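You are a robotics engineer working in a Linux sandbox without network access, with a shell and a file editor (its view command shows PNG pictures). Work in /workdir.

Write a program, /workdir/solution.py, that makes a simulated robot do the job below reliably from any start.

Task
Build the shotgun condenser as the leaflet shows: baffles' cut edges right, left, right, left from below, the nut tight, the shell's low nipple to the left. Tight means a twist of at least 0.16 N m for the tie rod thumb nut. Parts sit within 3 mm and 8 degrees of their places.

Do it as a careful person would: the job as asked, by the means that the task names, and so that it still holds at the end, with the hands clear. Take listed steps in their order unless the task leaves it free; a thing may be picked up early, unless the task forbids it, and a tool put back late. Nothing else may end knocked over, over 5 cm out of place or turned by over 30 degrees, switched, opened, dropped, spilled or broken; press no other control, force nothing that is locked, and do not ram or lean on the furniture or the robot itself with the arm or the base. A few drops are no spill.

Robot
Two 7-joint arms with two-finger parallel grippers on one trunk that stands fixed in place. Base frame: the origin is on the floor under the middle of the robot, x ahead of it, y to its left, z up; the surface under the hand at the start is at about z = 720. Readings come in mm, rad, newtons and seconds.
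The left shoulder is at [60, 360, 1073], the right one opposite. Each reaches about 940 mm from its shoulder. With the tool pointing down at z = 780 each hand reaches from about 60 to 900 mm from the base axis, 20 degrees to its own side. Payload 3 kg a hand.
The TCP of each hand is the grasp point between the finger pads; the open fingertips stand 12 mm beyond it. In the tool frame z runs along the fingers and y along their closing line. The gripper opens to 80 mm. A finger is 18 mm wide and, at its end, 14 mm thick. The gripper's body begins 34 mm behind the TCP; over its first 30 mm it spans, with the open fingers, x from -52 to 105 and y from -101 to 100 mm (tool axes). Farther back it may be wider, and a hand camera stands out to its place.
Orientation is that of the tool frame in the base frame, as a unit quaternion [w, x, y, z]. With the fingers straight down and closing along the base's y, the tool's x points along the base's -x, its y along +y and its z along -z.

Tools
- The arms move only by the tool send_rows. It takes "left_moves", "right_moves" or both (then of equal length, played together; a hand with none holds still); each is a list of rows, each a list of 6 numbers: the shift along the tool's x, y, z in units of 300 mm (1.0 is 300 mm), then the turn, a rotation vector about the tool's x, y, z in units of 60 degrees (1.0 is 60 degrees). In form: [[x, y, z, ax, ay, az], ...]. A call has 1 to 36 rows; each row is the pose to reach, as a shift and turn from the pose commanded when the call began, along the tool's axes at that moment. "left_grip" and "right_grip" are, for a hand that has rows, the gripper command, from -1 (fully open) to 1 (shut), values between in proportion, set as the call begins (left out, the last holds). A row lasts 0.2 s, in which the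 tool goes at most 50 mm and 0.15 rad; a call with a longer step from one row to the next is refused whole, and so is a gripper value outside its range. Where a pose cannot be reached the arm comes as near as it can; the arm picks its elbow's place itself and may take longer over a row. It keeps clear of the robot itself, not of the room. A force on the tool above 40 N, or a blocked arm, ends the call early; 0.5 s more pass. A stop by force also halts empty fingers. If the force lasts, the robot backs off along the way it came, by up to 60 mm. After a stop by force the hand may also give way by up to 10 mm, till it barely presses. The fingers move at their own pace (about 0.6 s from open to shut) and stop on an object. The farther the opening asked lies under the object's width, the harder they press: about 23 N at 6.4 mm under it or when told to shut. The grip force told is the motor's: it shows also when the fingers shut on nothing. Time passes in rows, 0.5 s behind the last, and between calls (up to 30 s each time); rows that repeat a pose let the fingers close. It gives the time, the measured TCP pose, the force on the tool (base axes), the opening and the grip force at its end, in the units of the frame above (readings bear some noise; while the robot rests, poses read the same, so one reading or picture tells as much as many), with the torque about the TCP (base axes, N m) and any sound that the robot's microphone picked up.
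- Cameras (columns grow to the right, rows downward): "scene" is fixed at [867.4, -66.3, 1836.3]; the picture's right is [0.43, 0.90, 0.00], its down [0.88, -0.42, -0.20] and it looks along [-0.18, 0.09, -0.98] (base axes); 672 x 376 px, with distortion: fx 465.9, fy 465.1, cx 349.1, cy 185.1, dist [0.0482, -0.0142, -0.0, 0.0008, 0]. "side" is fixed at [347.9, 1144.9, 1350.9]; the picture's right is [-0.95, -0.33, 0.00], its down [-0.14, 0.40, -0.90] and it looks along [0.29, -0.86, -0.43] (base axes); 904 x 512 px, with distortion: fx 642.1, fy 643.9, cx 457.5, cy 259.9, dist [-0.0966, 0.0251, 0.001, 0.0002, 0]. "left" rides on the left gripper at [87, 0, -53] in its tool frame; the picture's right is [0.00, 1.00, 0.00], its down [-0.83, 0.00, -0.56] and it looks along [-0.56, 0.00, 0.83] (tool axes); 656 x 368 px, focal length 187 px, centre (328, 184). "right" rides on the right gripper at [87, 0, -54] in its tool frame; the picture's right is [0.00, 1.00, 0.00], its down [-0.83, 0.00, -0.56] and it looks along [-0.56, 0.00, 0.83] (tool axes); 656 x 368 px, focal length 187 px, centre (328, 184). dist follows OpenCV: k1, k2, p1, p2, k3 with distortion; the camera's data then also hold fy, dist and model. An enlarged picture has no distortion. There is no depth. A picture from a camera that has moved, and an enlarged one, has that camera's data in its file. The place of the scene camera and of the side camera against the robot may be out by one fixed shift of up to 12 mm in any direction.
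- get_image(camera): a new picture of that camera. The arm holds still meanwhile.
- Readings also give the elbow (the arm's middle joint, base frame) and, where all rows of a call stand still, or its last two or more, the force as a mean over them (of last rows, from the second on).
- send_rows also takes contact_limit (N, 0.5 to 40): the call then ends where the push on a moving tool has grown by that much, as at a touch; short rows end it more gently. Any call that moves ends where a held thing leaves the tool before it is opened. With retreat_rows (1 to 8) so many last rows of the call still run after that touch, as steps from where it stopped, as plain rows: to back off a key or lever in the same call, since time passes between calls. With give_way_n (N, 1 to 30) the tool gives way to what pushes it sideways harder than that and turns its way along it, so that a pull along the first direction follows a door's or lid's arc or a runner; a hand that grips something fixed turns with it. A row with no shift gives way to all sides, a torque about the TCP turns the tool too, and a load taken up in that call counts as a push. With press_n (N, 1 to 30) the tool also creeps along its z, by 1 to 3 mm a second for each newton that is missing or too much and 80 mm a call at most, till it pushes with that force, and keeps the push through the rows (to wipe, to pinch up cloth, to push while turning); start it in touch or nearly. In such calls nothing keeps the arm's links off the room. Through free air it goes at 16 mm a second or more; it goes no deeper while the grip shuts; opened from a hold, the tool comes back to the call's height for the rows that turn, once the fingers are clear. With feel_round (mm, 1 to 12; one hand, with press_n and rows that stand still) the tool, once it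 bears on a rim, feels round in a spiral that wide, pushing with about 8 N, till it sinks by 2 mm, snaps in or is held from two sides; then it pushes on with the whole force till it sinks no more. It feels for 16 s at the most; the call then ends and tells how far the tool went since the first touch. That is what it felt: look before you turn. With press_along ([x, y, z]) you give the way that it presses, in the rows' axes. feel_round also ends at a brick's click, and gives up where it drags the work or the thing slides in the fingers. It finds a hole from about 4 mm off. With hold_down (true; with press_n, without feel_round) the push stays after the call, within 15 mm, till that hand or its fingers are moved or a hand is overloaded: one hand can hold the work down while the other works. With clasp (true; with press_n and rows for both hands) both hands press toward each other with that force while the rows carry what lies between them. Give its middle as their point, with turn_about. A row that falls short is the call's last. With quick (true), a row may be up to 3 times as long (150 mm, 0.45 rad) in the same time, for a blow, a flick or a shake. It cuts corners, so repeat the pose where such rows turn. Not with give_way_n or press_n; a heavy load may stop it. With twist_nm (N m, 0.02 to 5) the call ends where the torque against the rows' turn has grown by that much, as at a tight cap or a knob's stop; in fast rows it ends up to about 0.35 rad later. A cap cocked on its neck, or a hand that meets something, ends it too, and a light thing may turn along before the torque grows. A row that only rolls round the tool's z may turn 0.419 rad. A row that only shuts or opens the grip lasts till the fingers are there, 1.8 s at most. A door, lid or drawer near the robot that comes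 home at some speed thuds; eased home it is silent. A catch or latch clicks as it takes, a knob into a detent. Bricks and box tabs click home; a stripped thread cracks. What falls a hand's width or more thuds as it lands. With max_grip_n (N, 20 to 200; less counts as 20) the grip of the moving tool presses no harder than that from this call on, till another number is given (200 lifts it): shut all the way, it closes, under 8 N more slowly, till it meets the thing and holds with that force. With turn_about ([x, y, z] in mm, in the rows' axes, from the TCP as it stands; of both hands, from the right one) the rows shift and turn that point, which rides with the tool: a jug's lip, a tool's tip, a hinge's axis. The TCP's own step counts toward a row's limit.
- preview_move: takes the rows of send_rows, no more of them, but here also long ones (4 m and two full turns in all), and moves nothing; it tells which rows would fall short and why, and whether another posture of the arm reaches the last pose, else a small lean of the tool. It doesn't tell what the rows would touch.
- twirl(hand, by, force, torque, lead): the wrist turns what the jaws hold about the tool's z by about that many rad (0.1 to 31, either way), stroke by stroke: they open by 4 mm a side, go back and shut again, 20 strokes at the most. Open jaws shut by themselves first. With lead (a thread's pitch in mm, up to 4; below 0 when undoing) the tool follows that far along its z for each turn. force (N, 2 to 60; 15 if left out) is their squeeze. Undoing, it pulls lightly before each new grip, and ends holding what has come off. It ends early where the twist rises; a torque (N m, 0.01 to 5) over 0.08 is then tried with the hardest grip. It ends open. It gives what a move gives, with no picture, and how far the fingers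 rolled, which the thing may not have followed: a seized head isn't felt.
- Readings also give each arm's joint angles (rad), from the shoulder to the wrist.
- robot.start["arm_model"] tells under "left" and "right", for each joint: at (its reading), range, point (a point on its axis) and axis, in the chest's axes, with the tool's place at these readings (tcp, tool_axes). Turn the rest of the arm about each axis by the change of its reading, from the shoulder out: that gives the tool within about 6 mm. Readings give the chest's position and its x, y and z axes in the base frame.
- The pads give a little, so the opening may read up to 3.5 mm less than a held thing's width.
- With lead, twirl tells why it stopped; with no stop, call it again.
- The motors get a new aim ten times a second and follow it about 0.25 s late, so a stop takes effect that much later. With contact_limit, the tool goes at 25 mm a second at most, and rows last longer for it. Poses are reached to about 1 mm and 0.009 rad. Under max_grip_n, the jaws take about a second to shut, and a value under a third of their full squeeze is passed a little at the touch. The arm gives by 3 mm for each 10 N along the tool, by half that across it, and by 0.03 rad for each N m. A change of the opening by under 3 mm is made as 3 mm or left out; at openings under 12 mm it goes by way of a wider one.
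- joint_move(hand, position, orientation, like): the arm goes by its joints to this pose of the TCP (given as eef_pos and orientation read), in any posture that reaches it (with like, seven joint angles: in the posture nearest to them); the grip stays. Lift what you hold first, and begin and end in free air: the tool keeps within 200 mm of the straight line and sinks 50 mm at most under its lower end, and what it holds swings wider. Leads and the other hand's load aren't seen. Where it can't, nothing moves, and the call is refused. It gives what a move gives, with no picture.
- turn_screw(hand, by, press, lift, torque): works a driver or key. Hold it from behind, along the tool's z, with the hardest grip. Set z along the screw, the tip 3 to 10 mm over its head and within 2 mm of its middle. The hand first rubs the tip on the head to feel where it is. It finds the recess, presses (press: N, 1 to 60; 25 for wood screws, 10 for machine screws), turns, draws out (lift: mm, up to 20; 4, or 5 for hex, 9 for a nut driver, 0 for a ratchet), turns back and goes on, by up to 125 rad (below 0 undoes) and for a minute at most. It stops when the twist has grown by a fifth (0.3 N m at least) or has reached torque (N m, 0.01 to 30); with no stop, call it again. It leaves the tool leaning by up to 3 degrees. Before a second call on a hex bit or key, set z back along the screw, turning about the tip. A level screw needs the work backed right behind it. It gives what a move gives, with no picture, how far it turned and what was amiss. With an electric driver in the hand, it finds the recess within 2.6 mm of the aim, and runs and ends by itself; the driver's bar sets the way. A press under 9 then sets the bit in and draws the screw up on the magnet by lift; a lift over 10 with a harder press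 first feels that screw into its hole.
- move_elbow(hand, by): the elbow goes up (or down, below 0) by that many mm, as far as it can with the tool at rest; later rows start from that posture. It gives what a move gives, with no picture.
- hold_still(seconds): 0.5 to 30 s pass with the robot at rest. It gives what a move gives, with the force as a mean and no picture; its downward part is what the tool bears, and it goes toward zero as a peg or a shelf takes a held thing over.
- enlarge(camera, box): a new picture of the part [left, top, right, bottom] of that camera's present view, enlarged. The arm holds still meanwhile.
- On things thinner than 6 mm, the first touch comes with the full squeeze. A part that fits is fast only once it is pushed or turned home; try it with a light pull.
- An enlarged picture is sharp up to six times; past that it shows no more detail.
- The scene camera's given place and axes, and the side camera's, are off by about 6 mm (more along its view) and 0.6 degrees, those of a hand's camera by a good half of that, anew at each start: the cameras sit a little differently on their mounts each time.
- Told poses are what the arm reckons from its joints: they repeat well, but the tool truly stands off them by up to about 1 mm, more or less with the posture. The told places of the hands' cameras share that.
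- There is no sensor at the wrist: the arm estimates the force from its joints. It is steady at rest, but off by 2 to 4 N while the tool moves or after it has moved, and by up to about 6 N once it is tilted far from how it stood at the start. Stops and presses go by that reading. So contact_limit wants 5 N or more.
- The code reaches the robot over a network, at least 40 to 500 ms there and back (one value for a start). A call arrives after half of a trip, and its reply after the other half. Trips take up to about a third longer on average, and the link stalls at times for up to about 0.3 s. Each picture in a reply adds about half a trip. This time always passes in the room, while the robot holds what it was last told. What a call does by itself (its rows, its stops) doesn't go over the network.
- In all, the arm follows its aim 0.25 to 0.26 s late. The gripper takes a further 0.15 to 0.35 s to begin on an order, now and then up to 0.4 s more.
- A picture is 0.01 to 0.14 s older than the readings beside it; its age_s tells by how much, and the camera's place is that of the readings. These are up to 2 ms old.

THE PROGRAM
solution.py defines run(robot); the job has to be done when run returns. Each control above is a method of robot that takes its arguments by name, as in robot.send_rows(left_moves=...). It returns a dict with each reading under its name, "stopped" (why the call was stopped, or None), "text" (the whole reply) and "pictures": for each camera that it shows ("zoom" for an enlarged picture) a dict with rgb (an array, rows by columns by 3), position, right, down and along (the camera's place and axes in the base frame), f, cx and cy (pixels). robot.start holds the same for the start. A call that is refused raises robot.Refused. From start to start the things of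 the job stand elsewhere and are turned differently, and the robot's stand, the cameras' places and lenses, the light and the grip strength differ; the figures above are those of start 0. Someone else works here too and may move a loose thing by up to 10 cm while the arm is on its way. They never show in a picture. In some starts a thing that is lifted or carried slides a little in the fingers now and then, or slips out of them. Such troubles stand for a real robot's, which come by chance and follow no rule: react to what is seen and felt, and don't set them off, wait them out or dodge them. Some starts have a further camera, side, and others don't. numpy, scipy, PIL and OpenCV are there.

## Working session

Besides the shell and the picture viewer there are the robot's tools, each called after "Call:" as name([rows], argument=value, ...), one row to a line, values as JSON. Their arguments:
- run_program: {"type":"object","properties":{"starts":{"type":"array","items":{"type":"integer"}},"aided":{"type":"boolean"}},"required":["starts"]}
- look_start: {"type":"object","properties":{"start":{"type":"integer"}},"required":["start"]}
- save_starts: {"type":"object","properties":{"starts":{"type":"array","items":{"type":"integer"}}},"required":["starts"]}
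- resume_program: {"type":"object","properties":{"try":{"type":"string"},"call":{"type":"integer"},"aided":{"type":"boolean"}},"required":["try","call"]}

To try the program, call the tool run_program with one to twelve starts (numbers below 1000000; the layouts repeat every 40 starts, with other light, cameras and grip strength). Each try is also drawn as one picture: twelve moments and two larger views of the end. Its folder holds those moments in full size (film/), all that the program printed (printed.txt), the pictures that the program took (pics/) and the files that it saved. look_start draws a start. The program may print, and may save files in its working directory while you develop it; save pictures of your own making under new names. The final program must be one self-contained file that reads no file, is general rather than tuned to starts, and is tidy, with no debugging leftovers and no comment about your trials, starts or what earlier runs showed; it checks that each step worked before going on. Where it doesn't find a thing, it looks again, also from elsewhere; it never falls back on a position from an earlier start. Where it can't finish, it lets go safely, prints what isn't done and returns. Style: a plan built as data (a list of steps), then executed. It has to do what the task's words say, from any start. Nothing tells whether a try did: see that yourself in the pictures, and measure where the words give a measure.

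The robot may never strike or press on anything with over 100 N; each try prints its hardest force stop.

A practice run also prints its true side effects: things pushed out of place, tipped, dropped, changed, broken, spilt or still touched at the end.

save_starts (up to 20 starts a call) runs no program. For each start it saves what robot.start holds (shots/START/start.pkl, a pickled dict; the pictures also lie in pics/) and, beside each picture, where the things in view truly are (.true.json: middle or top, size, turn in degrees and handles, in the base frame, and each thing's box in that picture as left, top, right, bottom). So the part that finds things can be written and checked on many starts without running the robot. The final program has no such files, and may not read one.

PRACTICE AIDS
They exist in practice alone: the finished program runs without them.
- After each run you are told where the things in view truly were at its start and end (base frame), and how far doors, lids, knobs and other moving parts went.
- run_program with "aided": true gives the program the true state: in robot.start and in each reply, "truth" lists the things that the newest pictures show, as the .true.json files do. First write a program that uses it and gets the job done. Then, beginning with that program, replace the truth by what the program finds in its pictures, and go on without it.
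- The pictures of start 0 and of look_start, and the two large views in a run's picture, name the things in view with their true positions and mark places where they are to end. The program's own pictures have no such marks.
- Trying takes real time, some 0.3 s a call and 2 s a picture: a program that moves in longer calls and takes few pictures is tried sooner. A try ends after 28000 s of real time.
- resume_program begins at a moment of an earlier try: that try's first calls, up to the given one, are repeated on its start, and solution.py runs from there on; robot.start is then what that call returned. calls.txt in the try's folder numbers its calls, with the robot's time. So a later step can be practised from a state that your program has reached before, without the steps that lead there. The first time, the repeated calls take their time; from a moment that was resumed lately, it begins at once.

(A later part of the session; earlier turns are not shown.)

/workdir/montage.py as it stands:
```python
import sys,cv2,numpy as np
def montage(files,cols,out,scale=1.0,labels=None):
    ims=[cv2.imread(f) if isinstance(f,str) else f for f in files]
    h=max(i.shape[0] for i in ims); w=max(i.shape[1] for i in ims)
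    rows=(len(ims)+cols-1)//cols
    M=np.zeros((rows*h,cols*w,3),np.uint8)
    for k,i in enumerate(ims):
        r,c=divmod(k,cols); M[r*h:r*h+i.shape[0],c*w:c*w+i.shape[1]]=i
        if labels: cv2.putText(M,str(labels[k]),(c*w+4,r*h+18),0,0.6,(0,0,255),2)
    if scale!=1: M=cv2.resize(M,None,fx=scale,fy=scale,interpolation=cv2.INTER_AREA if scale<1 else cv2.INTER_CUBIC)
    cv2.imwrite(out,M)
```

View /workdir/v/a.png

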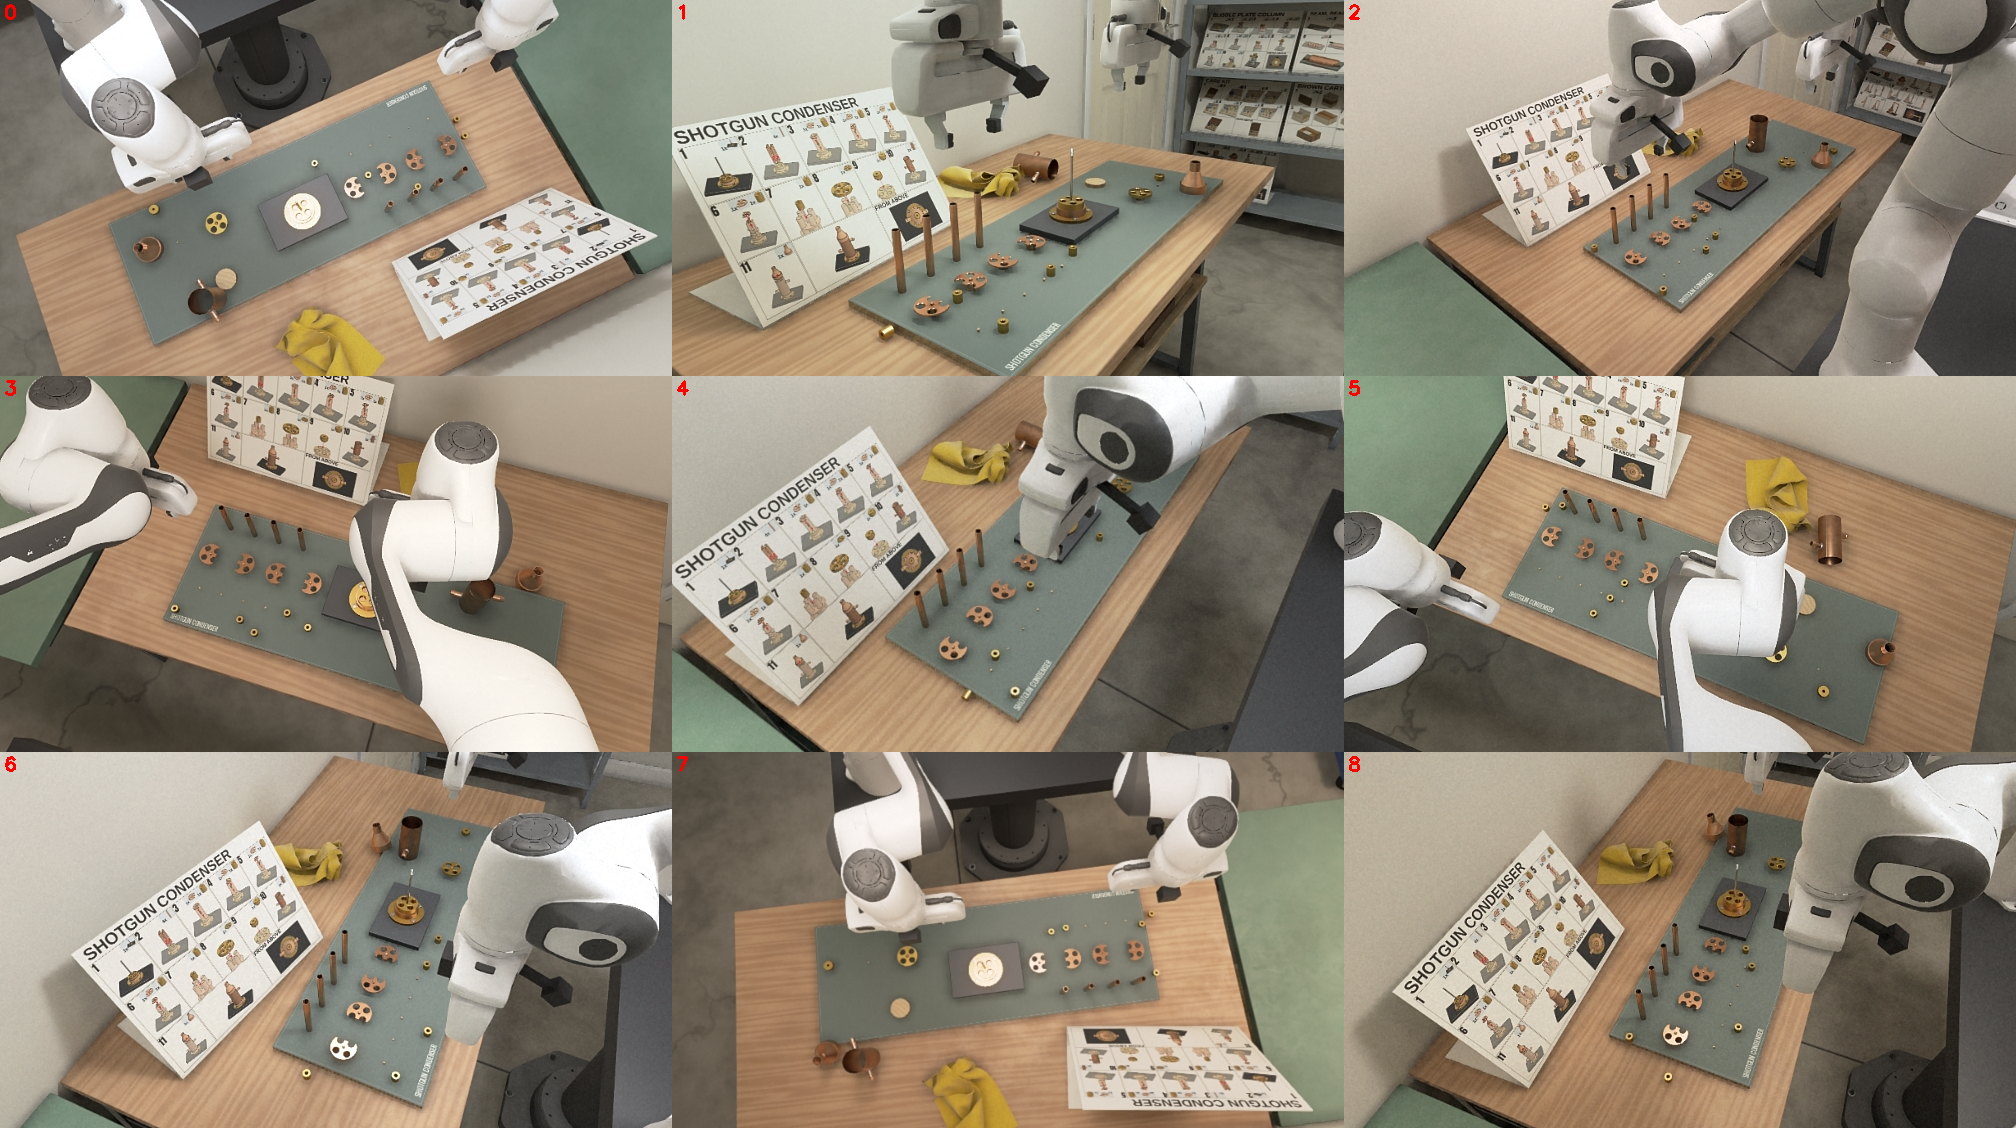

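```bash
cd /workdir; cat > tr.py <<'E'
import json,glob,pickle
def truth(s):
    seen={}
    for f in glob.glob(f'/workdir/shots/{s}/pics/*.true.json'):
        for t in json.load(open(f))['things']:
            seen[(t['name'],tuple(t['centre']))]=t
    return [seen[k] for k in sorted(seen)]
E
python3 - <<'E'
from tr import *
import numpy as np
names=set()
for s in range(30):
    T=truth(s)
    names|={t['name'] for t in T}
    sh=[t for t in T if t['name']=='brass tube sheet'][0]
    o=np.array(sh['centre'][:2])+[25,150+35]
    def f(t): return f"({t['centre'][0]-o[0]:.0f},{t['centre'][1]-o[1]:.0f},{t['centre'][2]:.0f}" + (f" T{t['tilt']} y{t['yaw']:.0f}" if t['tilt'] or 'shell' in t['name'] else '')+")"
    print(s,o,len(T),'sp',*[f(t) for t in T if 'spacer' in t['name']],'| shell',*[f(t) for t in T if 'shell' in t['name']],'| cone',*[f(t) for t in T if 'cone' in t['name']],'| nut',*[f(t) for t in T if 'nut' in t['name']], {(t['yaw'],t['tilt']) for t in T if 'baffle' in t['name'] or 'tube' in t['name']})
print(names)
E
cat > solution.py <<'E'
import numpy as np, cv2
def run(robot):
    r=robot.enlarge(camera="scene",box=[0,85,280,330])
    print(r['text'])
    for b in ([0,120,110,210],[60,110,170,200],[130,100,240,190],[0,180,130,280],[100,160,230,260],[50,230,170,330],[150,180,280,290],[330,130,460,250],[200,190,400,350]):
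        r=robot.enlarge(camera="scene",box=b)
        print({k:(v if k!='rgb' else v.shape) for k,v in r['pictures']['zoom'].items()})
E
```

```text
0 [ 650. -100.] 16 sp (-59,78,739) (-15,439,727) (21,181,739) (31,437,727) (96,274,739) | shell (130,-256,784 T0 y12) | cone (-36,-346,766) | nut {(-90.0, 0), (90.0, 0)}
1 [600. -50.] 16 sp (-71,355,739) (-43,197,739) (-37,119,739) (27,337,739) (60,441,727 T90 y177) | shell (273,-219,747 T90 y-88) | cone (-100,-300,766) | nut {(-90.0, 0), (90.0, 0)}
2 [550.   0.] 16 sp (-78,414,739) (-69,256,739) (-56,202,739) (25,182,739) (133,416,739) | shell (100,-215,784 T0 y-90) | cone (-95,-264,766) | nut {(-90.0, 0), (90.0, 0)}
3 [ 600. -100.] 16 sp (-107,220,739) (-107,404,739) (-89,260,739) (-63,113,739) (-45,167,739) | shell (100,-215,784 T0 y-90) | cone (194,-331,754) | nut {(-90.0, 0), (90.0, 0)}
4 [600. -50.] 16 sp (-106,390,739) (-57,-15,739) (-36,349,739) (-36,434,727 T90 y3) (-4,182,739) | shell (244,-238,747 T90 y87) | cone (122,-370,766) | nut {(-90.0, 0), (90.0, 0)}
5 [ 650. -100.] 16 sp (-96,212,739) (-50,193,739) (-6,178,739) (101,437,727) (116,396,739) | shell (267,-220,747 T90 y-72) | cone (57,-395,766) | nut {(-90.0, 0), (90.0, 0)}
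6 [600.   0.] 16 sp (-102,285,739) (-74,395,739) (-57,49,739) (-54,130,739) (80,449,727) | shell (100,-215,784 T0 y-90) | cone (188,-223,761 T16 y-75) | nut {(-90.0, 0), (90.0, 0)}
7 [ 600. -150.] 16 sp (-55,445,727) (-45,219,739) (-40,181,739) (-30,412,739) (98,424,739) | shell (209,-304,772 T0 y-165) | cone (188,-396,760 T15 y-82) | nut {(-90.0, 0), (90.0, 0)}
8 [650. -50.] 16 sp (-78,321,739) (-60,164,739) (-33,122,739) (16,463,727) (119,419,739) | shell (100,-215,784 T0 y-90) | cone (187,-266,761 T17 y-173) | nut {(-90.0, 0), (90.0, 0)}
9 [550.   0.] 16 sp (-104,392,739) (-24,131,739) (-21,213,739) (-16,447,727) (64,339,739) | shell (159,-245,784 T0 y107) | cone (43,-365,766) | nut {(-90.0, 0), (90.0, 0)}
10 [ 550. -100.] 16 sp (-99,459,727) (-63,-20,739) (-56,415,739) (-53,69,739) (-2,343,739) | shell (266,-297,747 T90 y-95) | cone (89,-397,766) | nut {(-90.0, 0), (90.0, 0)}
11 [600.   0.] 16 sp (-91,263,739) (-47,183,739) (-33,122,739) (107,443,727) (145,350,739) | shell (141,-266,784 T0 y-117) | cone (-89,-302,766) | nut {(-90.0, 0), (90.0, 0)}
12 [650.   0.] 16 sp (-89,288,739) (-64,86,739) (-63,456,727) (-36,134,739) (80,391,739) | shell (69,-256,784 T0 y-95) | cone (-17,-353,766) | nut {(-90.0, 0), (90.0, 0)}
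13 [650.   0.] 16 sp (-91,323,739) (-65,89,739) (-53,294,739) (-37,182,739) (137,409,739) | shell (100,-215,784 T0 y-90) | cone (149,-417,762 T20 y-19) | nut {(-90.0, 0), (90.0, 0)}
14 [700.  50.] 16 sp (-105,332,739) (-49,75,739) (-39,186,739) (59,441,727) (144,439,727) | shell (64,-252,784 T0 y-115) | cone (-26,-382,766) | nut {(-90.0, 0), (90.0, 0)}
15 [550. -50.] 16 sp (-87,348,739) (-45,219,739) (-41,144,739) (11,458,727) (106,446,727) | shell (100,-215,784 T0 y-90) | cone (0,-368,766) | nut {(-90.0, 0), (90.0, 0)}
16 [ 700. -100.] 16 sp (-83,399,739) (-72,266,739) (-69,144,739) (-49,71,739) (-43,436,727) | shell (100,-215,784 T0 y-90) | cone (188,-303,761 T16 y-93) | nut {(-90.0, 0), (90.0, 0)}
17 [700.  50.] 16 sp (-67,219,739) (-20,445,727) (-13,156,739) (105,466,727) (110,434,727 T90 y0) | shell (100,-215,784 T0 y-90) | cone (28,-355,766) | nut {(-90.0, 0), (90.0, 0)}
18 [ 550. -150.] 16 sp (-103,454,727) (-45,473,727) (-25,128,739) (-20,161,739) (130,421,739) | shell (159,-225,784 T0 y129) | cone (-79,-261,766) | nut {(-90.0, 0), (90.0, 0)}
19 [ 700. -100.] 16 sp (-115,282,739) (-66,420,739) (-51,125,739) (29,181,739) (29,446,727 T90 y-177) | shell (100,-215,784 T0 y-90) | cone (26,-383,766) | nut {(-90.0, 0), (90.0, 0)}
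20 [650.   0.] 16 sp (-109,342,739) (-52,102,739) (-51,402,739) (-45,219,739) (111,403,739) | shell (126,-268,784 T0 y78) | cone (14,-382,766) | nut {(-90.0, 0), (90.0, 0)}
21 [700. -50.] 16 sp (-83,241,739) (-55,444,727 T90 y-180) (-48,55,739) (-22,173,739) (53,452,727) | shell (161,-251,784 T0 y-9) | cone (69,-364,766) | nut {(-90.0, 0), (90.0, 0)}
22 [600.   0.] 16 sp (-73,461,727) (-67,104,739) (-45,219,739) (2,471,727) (115,468,727) | shell (100,-215,784 T0 y-90) | cone (201,-229,754) | nut {(-90.0, 0), (90.0, 0)}
23 [750.   0.] 16 sp (-109,445,727) (-73,219,739) (-67,81,739) (-66,402,739) (-61,124,739) | shell (51,-280,784 T0 y176) | cone (-107,-290,766) | nut {(-90.0, 0), (90.0, 0)}
24 [ 650. -150.] 16 sp (-96,265,739) (-95,310,739) (-69,92,739) (-46,43,739) (28,467,727) | shell (116,-270,784 T0 y-168) | cone (-40,-273,766) | nut {(-90.0, 0), (90.0, 0)}
25 [ 600. -150.] 16 sp (-79,340,739) (-67,88,739) (-14,148,739) (12,336,739) (130,435,727) | shell (206,-247,772 T0 y23) | cone (-104,-266,766) | nut {(-90.0, 0), (90.0, 0)}
26 [700.  50.] 16 sp (-91,322,739) (-59,-23,739) (-23,172,739) (-7,449,727) (84,450,727) | shell (100,-215,784 T0 y-90) | cone (191,-366,760 T15 y-48) | nut {(-90.0, 0), (90.0, 0)}
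27 [ 550. -100.] 16 sp (-84,240,739) (-66,436,727) (-47,185,739) (-45,219,739) (40,445,727) | shell (148,-254,784 T0 y-150) | cone (151,-439,760 T14 y-123) | nut {(-90.0, 0), (90.0, 0)}
28 [ 650. -100.] 16 sp (-45,219,739) (-29,141,739) (-21,365,739) (-12,412,739) (135,438,727) | shell (100,-215,784 T0 y-90) | cone (124,-392,766) | nut {(-90.0, 0), (90.0, 0)}
29 [550.   0.] 16 sp (-67,-39,739) (-36,325,739) (-29,473,727) (15,179,739) (88,418,739) | shell (146,-241,784 T0 y-87) | cone (23,-274,766) | nut {(-90.0, 0), (90.0, 0)}
{'brass tube sheet', 'condenser shell', 'cut baffle', 'brass spacer', 'inlet cone', 'vapour tube'}
```

Call:
run_program(starts=[1])

```text
start 1: the program ran to its end; ended at 3 s after 10 calls; force stops 0; side effects: none; picture: runs/003_start1/film.png
truly, at the start (base frame, mm): vapour tube middle [715.0, 315.0, 783.0], turned -90.0 degrees; vapour tube middle [715.0, 255.0, 783.0], turned -90.0 degrees; vapour tube middle [715.0, 195.0, 783.0], turned -90.0 degrees; vapour tube middle [715.0, 135.0, 783.0], turned -90.0 degrees; brass spacer middle [529.0, 305.0, 739.0], turned 21.0 degrees; cut baffle middle [635.0, 336.0, 745.0], turned -90.0 degrees; brass spacer middle [627.0, 287.0, 739.0], turned 1.0 degrees; cut baffle middle [635.0, 244.0, 745.0], turned 90.0 degrees; brass spacer middle [660.0, 391.0, 727.0], turned 177.0 degrees; cut baffle middle [635.0, 176.0, 745.0], turned -90.0 degrees; brass spacer middle [557.0, 147.0, 739.0], turned 30.0 degrees; cut baffle middle [635.0, 84.0, 745.0], turned 90.0 degrees; brass spacer middle [563.0, 69.0, 739.0], turned -80.0 degrees; brass tube sheet middle [575.0, -235.0, 747.0], turned -90.0 degrees; condenser shell middle [873.0, -269.0, 747.0], turned -88.0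 degrees; inlet cone middle [500.0, -350.0, 766.0], turned -142.0 degrees
truly, at the end (base frame, mm): vapour tube middle [715.0, 315.0, 783.0], turned -90.0 degrees; vapour tube middle [715.0, 255.0, 783.0], turned -90.0 degrees; vapour tube middle [715.0, 195.0, 783.0], turned -90.0 degrees; vapour tube middle [715.0, 135.0, 783.0], turned -90.0 degrees; brass spacer middle [529.0, 305.0, 739.0], turned 21.0 degrees; cut baffle middle [635.0, 336.0, 745.0], turned -90.0 degrees; brass spacer middle [627.0, 287.0, 739.0], turned 1.0 degrees; cut baffle middle [635.0, 244.0, 745.0], turned 90.0 degrees; brass spacer middle [660.0, 391.0, 727.0], turned 177.0 degrees; cut baffle middle [635.0, 176.0, 745.0], turned -90.0 degrees; brass spacer middle [557.0, 147.0, 739.0], turned 30.0 degrees; cut baffle middle [635.0, 84.0, 745.0], turned 90.0 degrees; brass spacer middle [563.0, 69.0, 739.0], turned -80.0 degrees; brass tube sheet middle [575.0, -235.0, 747.0], turned -90.0 degrees; condenser shell middle [873.0, -269.0, 747.0], turned -88.0 degrees; inlet cone middle [500.0, -350.0, 766.0], turned -142.0 degrees
1.54 times; it has an f, cx and cy of its own
{'position': array([ 169.9,  758.9, 1152.5]), 'right': array([-0.8034, -0.5955,  0.    ]), 'down': array([-0.2025,  0.2732, -0.9404]), 'along': array([ 0.56  , -0.7555, -0.34  ]), 'f': 2155.8, 'cx': 1452.2, 'cy': 273.1, 'age_s': 0.099, 'rgb': (378, 672, 3)}
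{'position': array([ 169.9,  758.9, 1152.5]), 'right': array([-0.8034, -0.5955,  0.    ]), 'down': array([-0.2025,  0.2732, -0.9404]), 'along': array([ 0.56  , -0.7555, -0.34  ]), 'f': 2146.1, 'cx': 1312.2, 'cy': 314.9, 'age_s': 0.072, 'rgb': (378, 672, 3)}
{'position': array([ 169.9,  758.9, 1152.5]), 'right': array([-0.8034, -0.5955,  0.    ]), 'down': array([-0.2025,  0.2732, -0.9404]), 'along': array([ 0.56  , -0.7555, -0.34  ]), 'f': 2140.2, 'cx': 1021.1, 'cy': 356.9, 'age_s': 0.054, 'rgb': (378, 672, 3)}
{'position': array([ 169.9,  758.9, 1152.5]), 'right': array([-0.8034, -0.5955,  0.    ]), 'down': array([-0.2025,  0.2732, -0.9404]), 'along': array([ 0.56  , -0.7555, -0.34  ]), 'f': 1939.2, 'cx': 1306.2, 'cy': 19.2, 'age_s': 0.047, 'rgb': (378, 672, 3)}
{'position': array([ 169.9,  758.9, 1152.5]), 'right': array([-0.8034, -0.5955,  0.    ]), 'down': array([-0.2025,  0.2732, -0.9404]), 'along': array([ 0.56  , -0.7555, -0.34  ]), 'f': 1926.6, 'cx': 1026.9, 'cy': 94.8, 'age_s': 0.097, 'rgb': (378, 672, 3)}
{'position': array([ 169.9,  758.9, 1152.5]), 'right': array([-0.8034, -0.5955,  0.    ]), 'down': array([-0.2025,  0.2732, -0.9404]), 'along': array([ 0.56  , -0.7555, -0.34  ]), 'f': 1932.9, 'cx': 1232.6, 'cy': -168.4, 'age_s': 0.08, 'rgb': (378, 672, 3)}
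{'position': array([ 169.9,  758.9, 1152.5]), 'right': array([-0.8034, -0.5955,  0.    ]), 'down': array([-0.2025,  0.2732, -0.9404]), 'along': array([ 0.56  , -0.7555, -0.34  ]), 'f': 1751.7, 'cx': 794.5, 'cy': 17.3, 'age_s': 0.062, 'rgb': (378, 672, 3)}
{'position': array([ 169.9,  758.9, 1152.5]), 'right': array([-0.8034, -0.5955,  0.    ]), 'down': array([-0.2025,  0.2732, -0.9404]), 'along': array([ 0.56  , -0.7555, -0.34  ]), 'f': 1601.5, 'cx': 192.2, 'cy': 173.3, 'age_s': 0.045, 'rgb': (378, 672, 3)}
{'position': array([ 169.9,  758.9, 1152.5]), 'right': array([-0.8034, -0.5955,  0.    ]), 'down': array([-0.2025,  0.2732, -0.9404]), 'along': array([ 0.56  , -0.7555, -0.34  ]), 'f': 1207.3, 'cx': 451.7, 'cy': -11.7, 'age_s': 0.105, 'rgb': (378, 672, 3)}
```

```bash
cd /workdir; ls -R runs/003_start1 | head -60; cat runs/003_start1/calls.txt; python3 -c "
from montage import *
import glob
f=sorted(glob.glob('runs/003_start1/pics/*zoom*.png'))
montage(f[1:10],3,'v/a.png')
"
```

```text
runs/003_start1:
calls.txt
film
film.png
pics
printed.txt
solution.py

runs/003_start1/film:
00_0s.png
01_0s.png
02_0s.png
03_0s.png
04_0s.png
05_0s.png
06_3s.png
07_3s.png
08_3s.png
09_3s.png
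10_3s.png
11_3s.png

runs/003_start1/pics:
000_left.json
000_left.png
000_right.json
000_right.png
000_scene.json
000_scene.png
000_side.json
000_side.png
001_zoom.json
001_zoom.png
002_zoom.json
002_zoom.png
003_zoom.json
003_zoom.png
004_zoom.json
004_zoom.png
005_zoom.json
005_zoom.png
006_zoom.json
006_zoom.png
007_zoom.json
007_zoom.png
008_zoom.json
008_zoom.png
009_zoom.json
009_zoom.png
010_zoom.json
010_zoom.png
1 0.1 s enlarge
2 0.4 s enlarge
3 0.6 s enlarge
4 0.9 s enlarge
5 1.1 s enlarge
6 1.4 s enlarge
7 1.6 s enlarge
8 1.9 s enlarge
9 2.1 s enlarge
10 2.4 s enlarge
```

View /workdir/v/a.png

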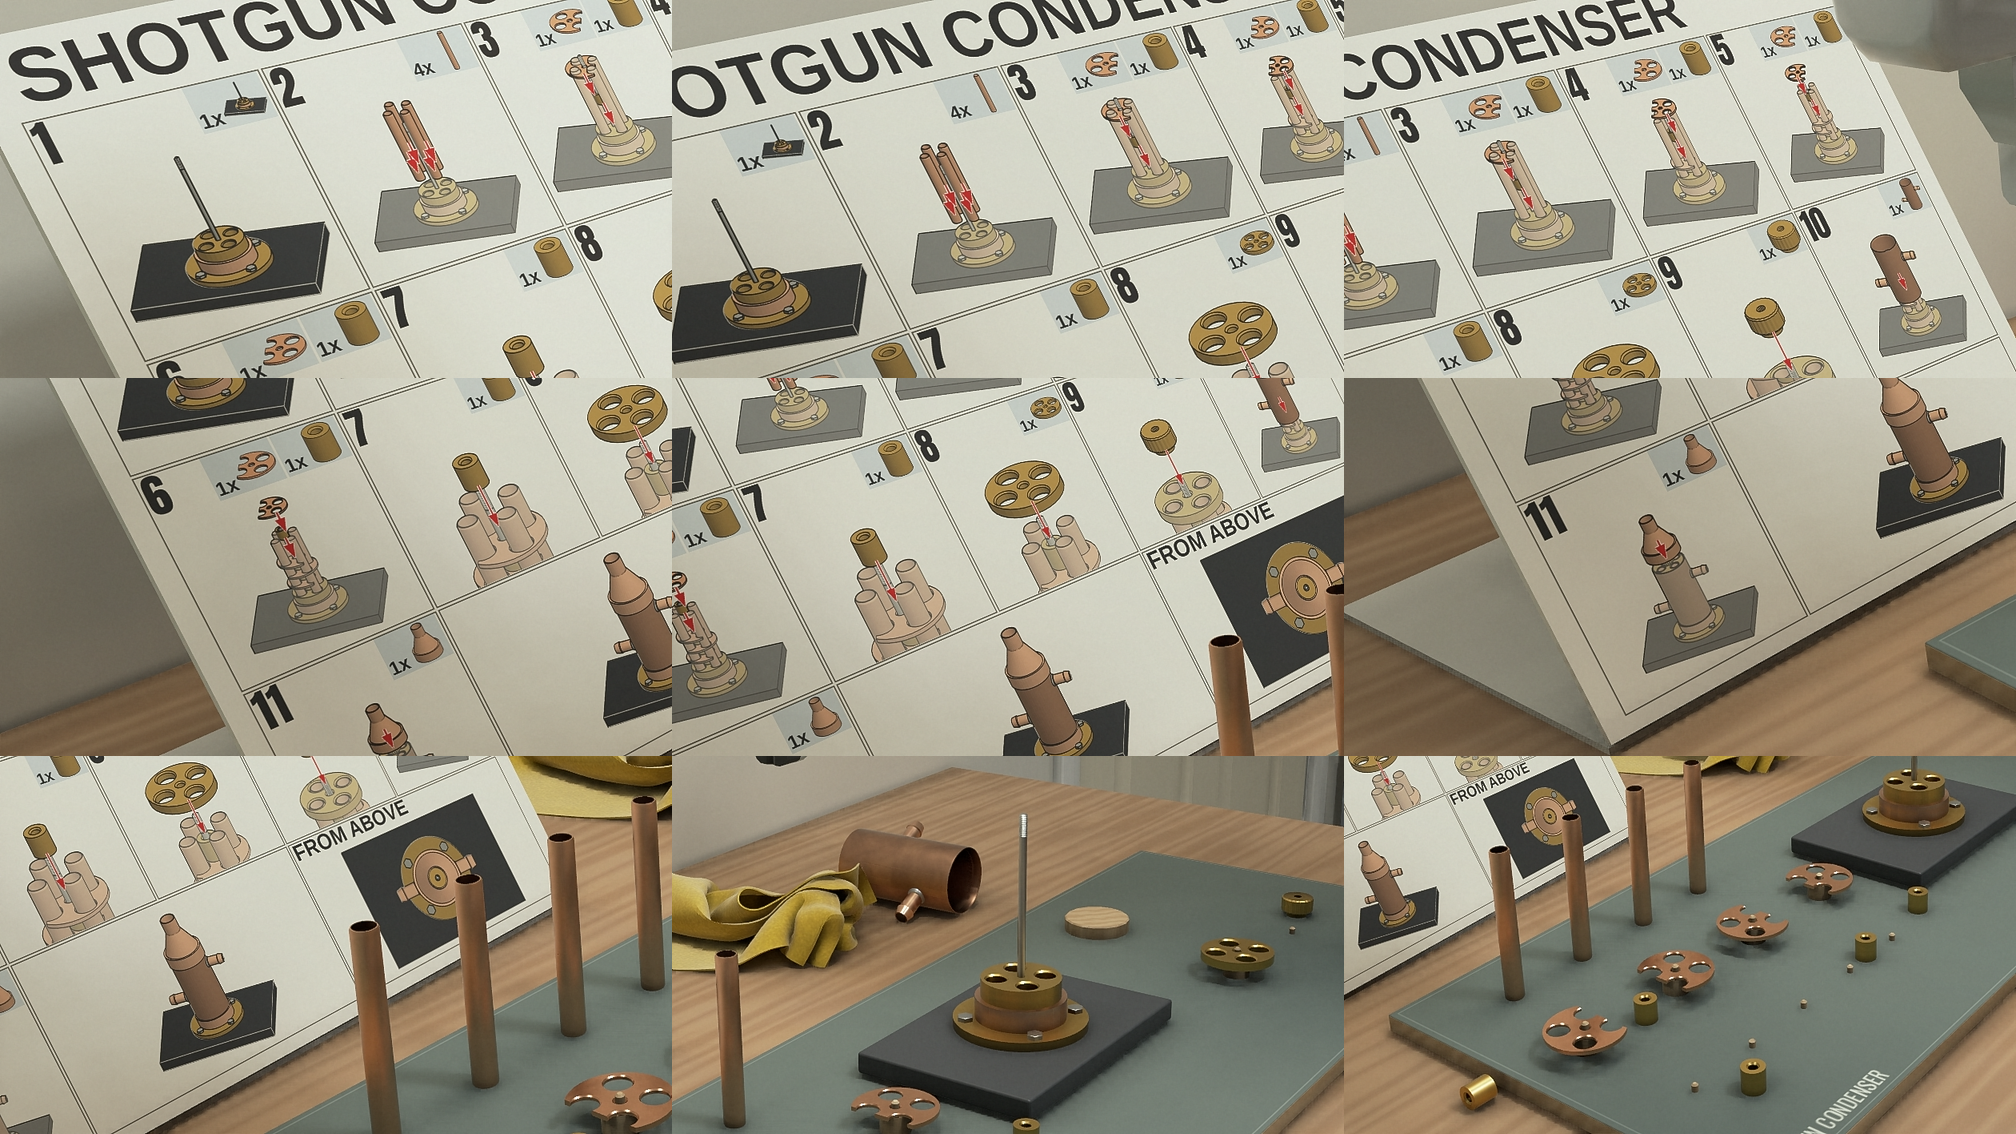

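```bash
cd /workdir; mkdir -p src; cat > src/base0.py <<'E'
import numpy as np, cv2, pickle, time
from scipy.spatial.transform import Rotation as Rot
def quat_R(q): return Rot.from_quat([q[1],q[2],q[3],q[0]]).as_matrix()
def rv(v): return Rot.from_rotvec(v).as_matrix()
DOWN=np.array([[-1.,0,0],[0,1,0],[0,0,-1]])
def ori(yaw=0,pitch=0):
    "yaw about base z (deg); pitch>0 points the fingers away from the camera side"
    return rv([0,0,np.radians(yaw)])@rv([0,-np.radians(pitch),0])@DOWN
class Arm:
    def __init__(s,robot,name):
        s.robot=robot; s.name=name; s.read(robot.start); s.cp=s.p.copy(); s.cR=s.R.copy()
    def read(s,r):
        s.r=r; s.p=np.array(r[s.name+'_eef_pos']); s.R=quat_R(r[s.name+'_orientation'])
        s.gap=r[s.name+'_finger_gap']; s.F=np.array(r[s.name+'_force']); s.q=np.array(r[s.name+'_joint angles'])
    def rows(s,way,step=40,astep=0.13,hold=0):
        out=[]; p,R=s.cp,s.cR
        for (p1,R1) in way:
            p1=np.array(p1,float)
            w=Rot.from_matrix(R.T@R1).as_rotvec()
            n=int(max(1,np.ceil(np.linalg.norm(p1-p)/step),np.ceil(np.linalg.norm(w)/astep)))
            out+=[(p+(p1-p)*k/n,R@rv(w*k/n)) for k in range(1,n+1)]
            p,R=p1,R1
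        return out+[out[-1]]*hold
    def go(s,way,step=40,astep=0.13,hold=0,grip=None,**kw):
        P=s.rows(way,step,astep,hold)
        while P:
            n=0
            while n<min(36,len(P)) and np.linalg.norm(Rot.from_matrix(s.cR.T@P[n][1]).as_rotvec())<2.6: n+=1
            C,P=P[:n],P[n:]
            rows=[list(s.cR.T@(p-s.cp)/300)+list(Rot.from_matrix(s.cR.T@R).as_rotvec()/np.radians(60)) for p,R in C]
            a={s.name+'_moves':[[float(x) for x in r] for r in rows]}
            if grip is not None: a[s.name+'_grip']=float(grip)
            r=s.robot.send_rows(**a,**kw); s.read(r); s.cp,s.cR=C[-1]
            if r['stopped']:
                print('stopped',r['stopped']); s.cp=s.p.copy(); s.cR=s.R.copy(); break
        return r
def project(pic,P):
    d=np.asarray(P,float)-pic['position']; z=d@pic['along']
    return np.stack([pic['cx']+pic['f']*(d@pic['right'])/z,pic['cy']+pic['f']*(d@pic['down'])/z],-1)
def zoom(robot,arm,P,mag=6):
    pic=arm.r['pictures'].get(arm.name) or robot.get_image(camera=arm.name)['pictures'][arm.name]
    u,v=project(pic,P); w,h=656/mag/2,368/mag/2
    u=min(max(u,w),656-w); v=min(max(v,h),368-h)
    return robot.enlarge(camera=arm.name,box=[u-w,v-h,u+w,v+h])['pictures']['zoom']
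E
cat src/base0.py - > solution.py <<'E'
def run(robot):
    L=Arm(robot,'left'); R=Arm(robot,'right')
    B=np.array([600,-50,0.])
    log=[]
    def look(arm,target,dist,yaw,pitch,mag,name,via=None):
        O=ori(yaw,pitch); target=np.array(target,float)+B
        p=target-O@np.array([-0.56,0,0.83])*dist-O@np.array([87,0,-53.])
        t=time.time()
        r=arm.go([(np.array([*arm.cp[:2],max(arm.cp[2],950)]),arm.cR),(np.array([*p[:2],max(p[2],950)]),O),(p,O)],hold=2)
        print(name,'want',p.round(1),'err',(arm.p-p).round(2),Rot.from_matrix(arm.R@O.T).as_rotvec().round(4),list(r['pictures']),time.time()-t)
        z=zoom(robot,arm,target,mag)
        log.append((name,arm.p,arm.R,z))
        return r
    r=look(R,[0,0,772],230,0,-30,5,'base top')
    print(r['text'])
    look(R,[-25,-185,750],160,0,-30,3,'sheet')
    look(R,[0,0,830],200,60,20,1.5,'base side')
    look(R,[-100,-300,766],180,0,10,2.5,'cone')
    look(R,[273,-219,747],200,0,10,2,'shell')
    R.go([([500,-400,1000],ori())])
    look(L,[35,145,746],160,0,-30,3,'baffle')
    look(L,[-43,197,747],130,0,-30,6,'spacer')
    look(L,[115,365,800],150,0,10,1.5,'tube')
    look(L,[60,441,728],130,0,0,4,'lying')
    pickle.dump(log,open('log.pkl','wb'))
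E
```

```text
(no output)
```

Call:
run_program(starts=[1])

```text
start 1: the program ran to its end; ended at 38 s after 28 calls; force stops 0; side effects: none; picture: runs/004_start1/film.png
truly, at the start (base frame, mm): vapour tube middle [715.0, 315.0, 783.0], turned -90.0 degrees; vapour tube middle [715.0, 255.0, 783.0], turned -90.0 degrees; vapour tube middle [715.0, 195.0, 783.0], turned -90.0 degrees; vapour tube middle [715.0, 135.0, 783.0], turned -90.0 degrees; brass spacer middle [529.0, 305.0, 739.0], turned 21.0 degrees; cut baffle middle [635.0, 336.0, 745.0], turned -90.0 degrees; brass spacer middle [627.0, 287.0, 739.0], turned 1.0 degrees; cut baffle middle [635.0, 244.0, 745.0], turned 90.0 degrees; brass spacer middle [660.0, 391.0, 727.0], turned 177.0 degrees; cut baffle middle [635.0, 176.0, 745.0], turned -90.0 degrees; brass spacer middle [557.0, 147.0, 739.0], turned 30.0 degrees; cut baffle middle [635.0, 84.0, 745.0], turned 90.0 degrees; brass spacer middle [563.0, 69.0, 739.0], turned -80.0 degrees; brass tube sheet middle [575.0, -235.0, 747.0], turned -90.0 degrees; condenser shell middle [873.0, -269.0, 747.0], turned -88.0 degrees; inlet cone middle [500.0, -350.0, 766.0], turned -142.0 degrees
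truly, at the end (base frame, mm): vapour tube middle [715.0, 315.0, 783.0], turned -90.0 degrees; vapour tube middle [715.0, 255.0, 783.0], turned -90.0 degrees; vapour tube middle [715.0, 195.0, 783.0], turned -90.0 degrees; vapour tube middle [715.0, 135.0, 783.0], turned -90.0 degrees; brass spacer middle [529.0, 305.0, 739.0], turned 21.0 degrees; cut baffle middle [635.0, 336.0, 745.0], turned -90.0 degrees; brass spacer middle [627.0, 287.0, 739.0], turned 1.0 degrees; cut baffle middle [635.0, 244.0, 745.0], turned 90.0 degrees; brass spacer middle [660.0, 391.0, 727.0], turned 177.0 degrees; cut baffle middle [635.0, 176.0, 745.0], turned -90.0 degrees; brass spacer middle [557.0, 147.0, 739.0], turned 30.0 degrees; cut baffle middle [635.0, 84.0, 745.0], turned 90.0 degrees; brass spacer middle [563.0, 69.0, 739.0], turned -80.0 degrees; brass tube sheet middle [575.0, -235.0, 747.0], turned -90.0 degrees; condenser shell middle [873.0, -269.0, 747.0], turned -88.0 degrees; inlet cone middle [500.0, -350.0, 766.0], turned -142.0 degrees
base top want [632.8 -50.  912.3] err [ 0.15 -0.1   0.28] [-0.0024  0.0003 -0.0014] [] 1.4357621669769287
clock: 2.4
left_eef_pos: [583.4, 288.2, 994.3]
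left_orientation: [0.0, 0.0, 1.0, 0.0]
left_force: [1.1, -1.1, 2.2]
left_mean force: [1.45, -0.44, 1.68]
left_moment: [-0.02, 0.22, -0.07]
left_finger_gap: 80.0
left_finger_force: 0.1
left_joint angles: [0.093, 0.035, 0.044, 2.236, -0.003, 0.869, 0.138]
left_elbow: [153.0, 348.2, 1386.0]
right_eef_pos: [632.9, -50.1, 912.6]
right_orientation: [-0.259, 0.001, 0.966, -0.001]
right_force: [-0.9, 0.2, 0.9]
right_mean force: [-1.12, 0.56, 1.11]
right_moment: [0.1, -0.18, 0.19]
right_finger_gap: 80.0
right_finger_force: 0.1
right_joint angles: [0.316, 0.817, 0.171, 1.227, 0.101, 1.578, 0.442]
right_elbow: [328.0, -258.0, 1230.1]
right joints allow a turn about the tool's z of: [1.745, -4.538]
chest position: [0.2, -0.0, 1072.8]
chest axes: [[1.0, 0.0, 0.0], [0.0, 1.0, 0.0], [0.0, 0.0, 1.0]]
sheet want [ 612.6 -235.   820.4] err [-0.35 -0.3  -0.31] [-0.0024  0.0003 -0.0014] [] 1.7396023273468018
base side want [ 568.9 -103.8  927.6] err [ 0.17 -0.08  0.27] [ 0.001  -0.0008 -0.0009] [] 2.465146541595459
cone want [ 469.7 -350.   858.5] err [-0.07 -0.4  -0.34] [0.002  0.0003 0.0002] [] 2.447814464569092
shell want [ 828.8 -269.   853.9] err [-0.16 -0.1   0.16] [0.002  0.0003 0.0002] [] 2.335636615753174
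baffle want [672.6  95.  816.4] err [-0.45 -0.2  -0.01] [-0.0019  0.0003  0.0005] [] 1.7216084003448486
spacer want [596.7 147.  787.4] err [ 0.15  0.2  -0.44] [-0.0019  0.0003  0.0005] [] 1.9626989364624023
tube want [705.5 315.  870.9] err [ 0.16  0.1  -0.13] [-0.0016  0.0023 -0.0042] [] 2.315331220626831
lying want [674.2 391.  782.9] err [ 0.2  0.2 -0.3] [ 0.     0.    -0.002] [] 1.8899509906768799
```

```bash
cd /workdir; d=$(ls -d runs/* | tail -1); cat $d/printed.txt; ls $d $d/pics | tr '\n' ' '; python3 -c "
from montage import *
import glob
f=sorted(glob.glob('$d/pics/*zoom*.png'))
montage(f,3,'v/a.png')
"
```

```text
base top want [632.8 -50.  912.3] err [ 0.15 -0.1   0.28] [-0.0024  0.0003 -0.0014] [] 1.4357621669769287
clock: 2.4
left_eef_pos: [583.4, 288.2, 994.3]
left_orientation: [0.0, 0.0, 1.0, 0.0]
left_force: [1.1, -1.1, 2.2]
left_mean force: [1.45, -0.44, 1.68]
left_moment: [-0.02, 0.22, -0.07]
left_finger_gap: 80.0
left_finger_force: 0.1
left_joint angles: [0.093, 0.035, 0.044, 2.236, -0.003, 0.869, 0.138]
left_elbow: [153.0, 348.2, 1386.0]
right_eef_pos: [632.9, -50.1, 912.6]
right_orientation: [-0.259, 0.001, 0.966, -0.001]
right_force: [-0.9, 0.2, 0.9]
right_mean force: [-1.12, 0.56, 1.11]
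right_moment: [0.1, -0.18, 0.19]
right_finger_gap: 80.0
right_finger_force: 0.1
right_joint angles: [0.316, 0.817, 0.171, 1.227, 0.101, 1.578, 0.442]
right_elbow: [328.0, -258.0, 1230.1]
right joints allow a turn about the tool's z of: [1.745, -4.538]
chest position: [0.2, -0.0, 1072.8]
chest axes: [[1.0, 0.0, 0.0], [0.0, 1.0, 0.0], [0.0, 0.0, 1.0]]
sheet want [ 612.6 -235.   820.4] err [-0.35 -0.3  -0.31] [-0.0024  0.0003 -0.0014] [] 1.7396023273468018
base side want [ 568.9 -103.8  927.6] err [ 0.17 -0.08  0.27] [ 0.001  -0.0008 -0.0009] [] 2.465146541595459
cone want [ 469.7 -350.   858.5] err [-0.07 -0.4  -0.34] [0.002  0.0003 0.0002] [] 2.447814464569092
shell want [ 828.8 -269.   853.9] err [-0.16 -0.1   0.16] [0.002  0.0003 0.0002] [] 2.335636615753174
baffle want [672.6  95.  816.4] err [-0.45 -0.2  -0.01] [-0.0019  0.0003  0.0005] [] 1.7216084003448486
spacer want [596.7 147.  787.4] err [ 0.15  0.2  -0.44] [-0.0019  0.0003  0.0005] [] 1.9626989364624023
tube want [705.5 315.  870.9] err [ 0.16  0.1  -0.13] [-0.0016  0.0023 -0.0042] [] 2.315331220626831
lying want [674.2 391.  782.9] err [ 0.2  0.2 -0.3] [ 0.     0.    -0.002] [] 1.8899509906768799
runs/004_start1: calls.txt film film.png log.pkl pics printed.txt solution.py  runs/004_start1/pics: 000_left.json 000_left.png 000_right.json 000_right.png 000_scene.json 000_scene.png 000_side.json 000_side.png 002_right.json 002_right.png 003_zoom.json 003_zoom.png 006_right.json 006_right.png 007_zoom.json 007_zoom.png 009_right.json 009_right.png 010_zoom.json 010_zoom.png 013_right.json 013_right.png 014_zoom.json 014_zoom.png 017_right.json 017_right.png 018_zoom.json 018_zoom.png 022_left.json 022_left.png 023_zoom.json 023_zoom.png 025_left.json 025_left.png 026_zoom.json 026_zoom.png 029_left.json 029_left.png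 030_zoom.json 030_zoom.png 032_left.json 032_left.png 033_zoom.json 033_zoom.png 
```

View /workdir/v/a.png

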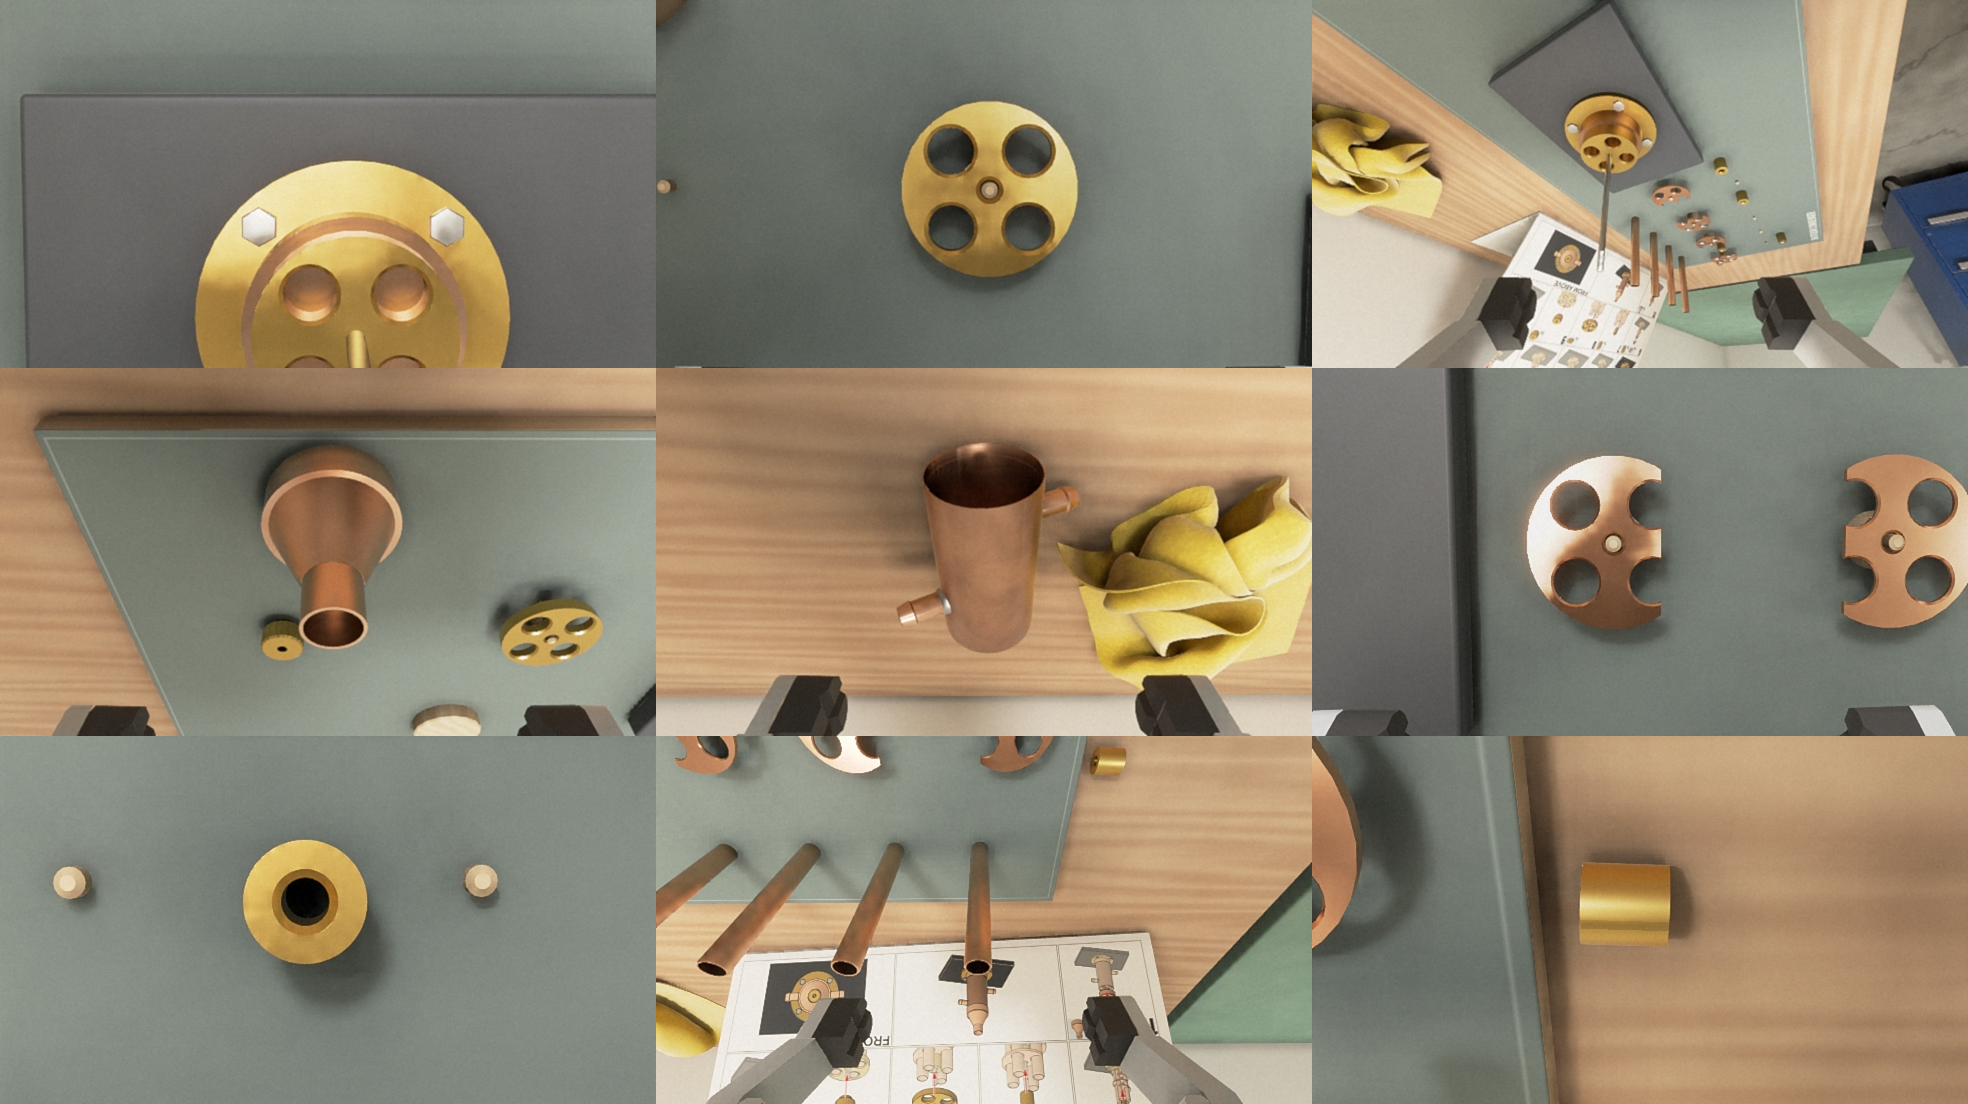

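```bash
cd /workdir; cat src/base0.py - > solution.py <<'E'
def run(robot):
    L=Arm(robot,'left'); R=Arm(robot,'right')
    B=np.array([600,-50,0.])
    log=[]
    def look(arm,target,dist,yaw,pitch,mag,name,more=(),safe=950):
        O=ori(yaw,pitch); target=np.array(target,float)+B
        p=target-O@np.array([-0.56,0,0.83])*dist-O@np.array([87,0,-53.])
        r=arm.go([(np.array([*arm.cp[:2],max(arm.cp[2],safe)]),arm.cR),(np.array([*p[:2],max(p[2],safe)]),O),(p,O)],hold=2)
        print(name,'want',p.round(1),'err',(arm.p-p).round(2),Rot.from_matrix(arm.R@O.T).as_rotvec().round(4))
        arm.r['pictures'][arm.name]=robot.get_image(camera=arm.name)['pictures'][arm.name]
        log.append((name,arm.name,arm.p,arm.R,arm.q,zoom(robot,arm,target,mag)))
        for n,t,m in more: log.append((n,arm.name,arm.p,arm.R,arm.q,zoom(robot,arm,np.array(t)+B,m)))
        return r
    L.go([([500,450,1000],ori())])
    rod=[('rod',[25,5,880],4)]
    for yaw,pitch,d in ((0,-20,240),(0,0,240),(60,0,240),(120,0,240),(-60,0,240),(-90,-10,240),(30,30,190),(70,30,190)):
        look(R,[25,5,772],d,yaw,pitch,4,'base',rod)
    for yaw,pitch in ((0,-25),(0,10),(80,10),(-70,10)):
        look(R,[-25,-185,750],160,yaw,pitch,5,'sheet',[('nut',[-25,-315,744],6)],safe=880)
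    look(R,[-25,-315,744],150,0,-30,6,'nut',safe=880)
    look(R,[-100,-300,766],190,0,20,3,'cone',safe=880)
    look(R,[-100,-300,766],190,90,20,3,'cone',safe=880)
    look(R,[273,-219,747],200,0,0,2.3,'shell',safe=880)
    look(R,[225,-219,747],160,0,25,4,'shell',safe=880)
    look(R,[273,-219,747],220,70,0,2.3,'shell',safe=880)
    # gripper
    R.go([([500,-100,950],ori())])
    tcp=np.array([500,-100,975])-B
    look(L,tcp,230,-90,56,2,'grip',safe=1000)
    R.go([([500,-100,950],ori(90))],grip=0.3)
    look(L,tcp,230,-90,56,2,'grip',[('tip',tcp-[0,0,20],5)],safe=1000)
    look(L,tcp+[0,0,60],330,-90,56,2,'grip',safe=1000)
    R.go([([500,-100,950],ori(0))],grip=0.3)
    look(L,tcp+[0,0,60],330,-90,56,2,'grip',safe=1000)
    log.append(('own','right',R.p,R.R,R.q,zoom(robot,R,R.p,3)))
    pickle.dump(log,open('log.pkl','wb'))
E
```

```text
(no output)
```

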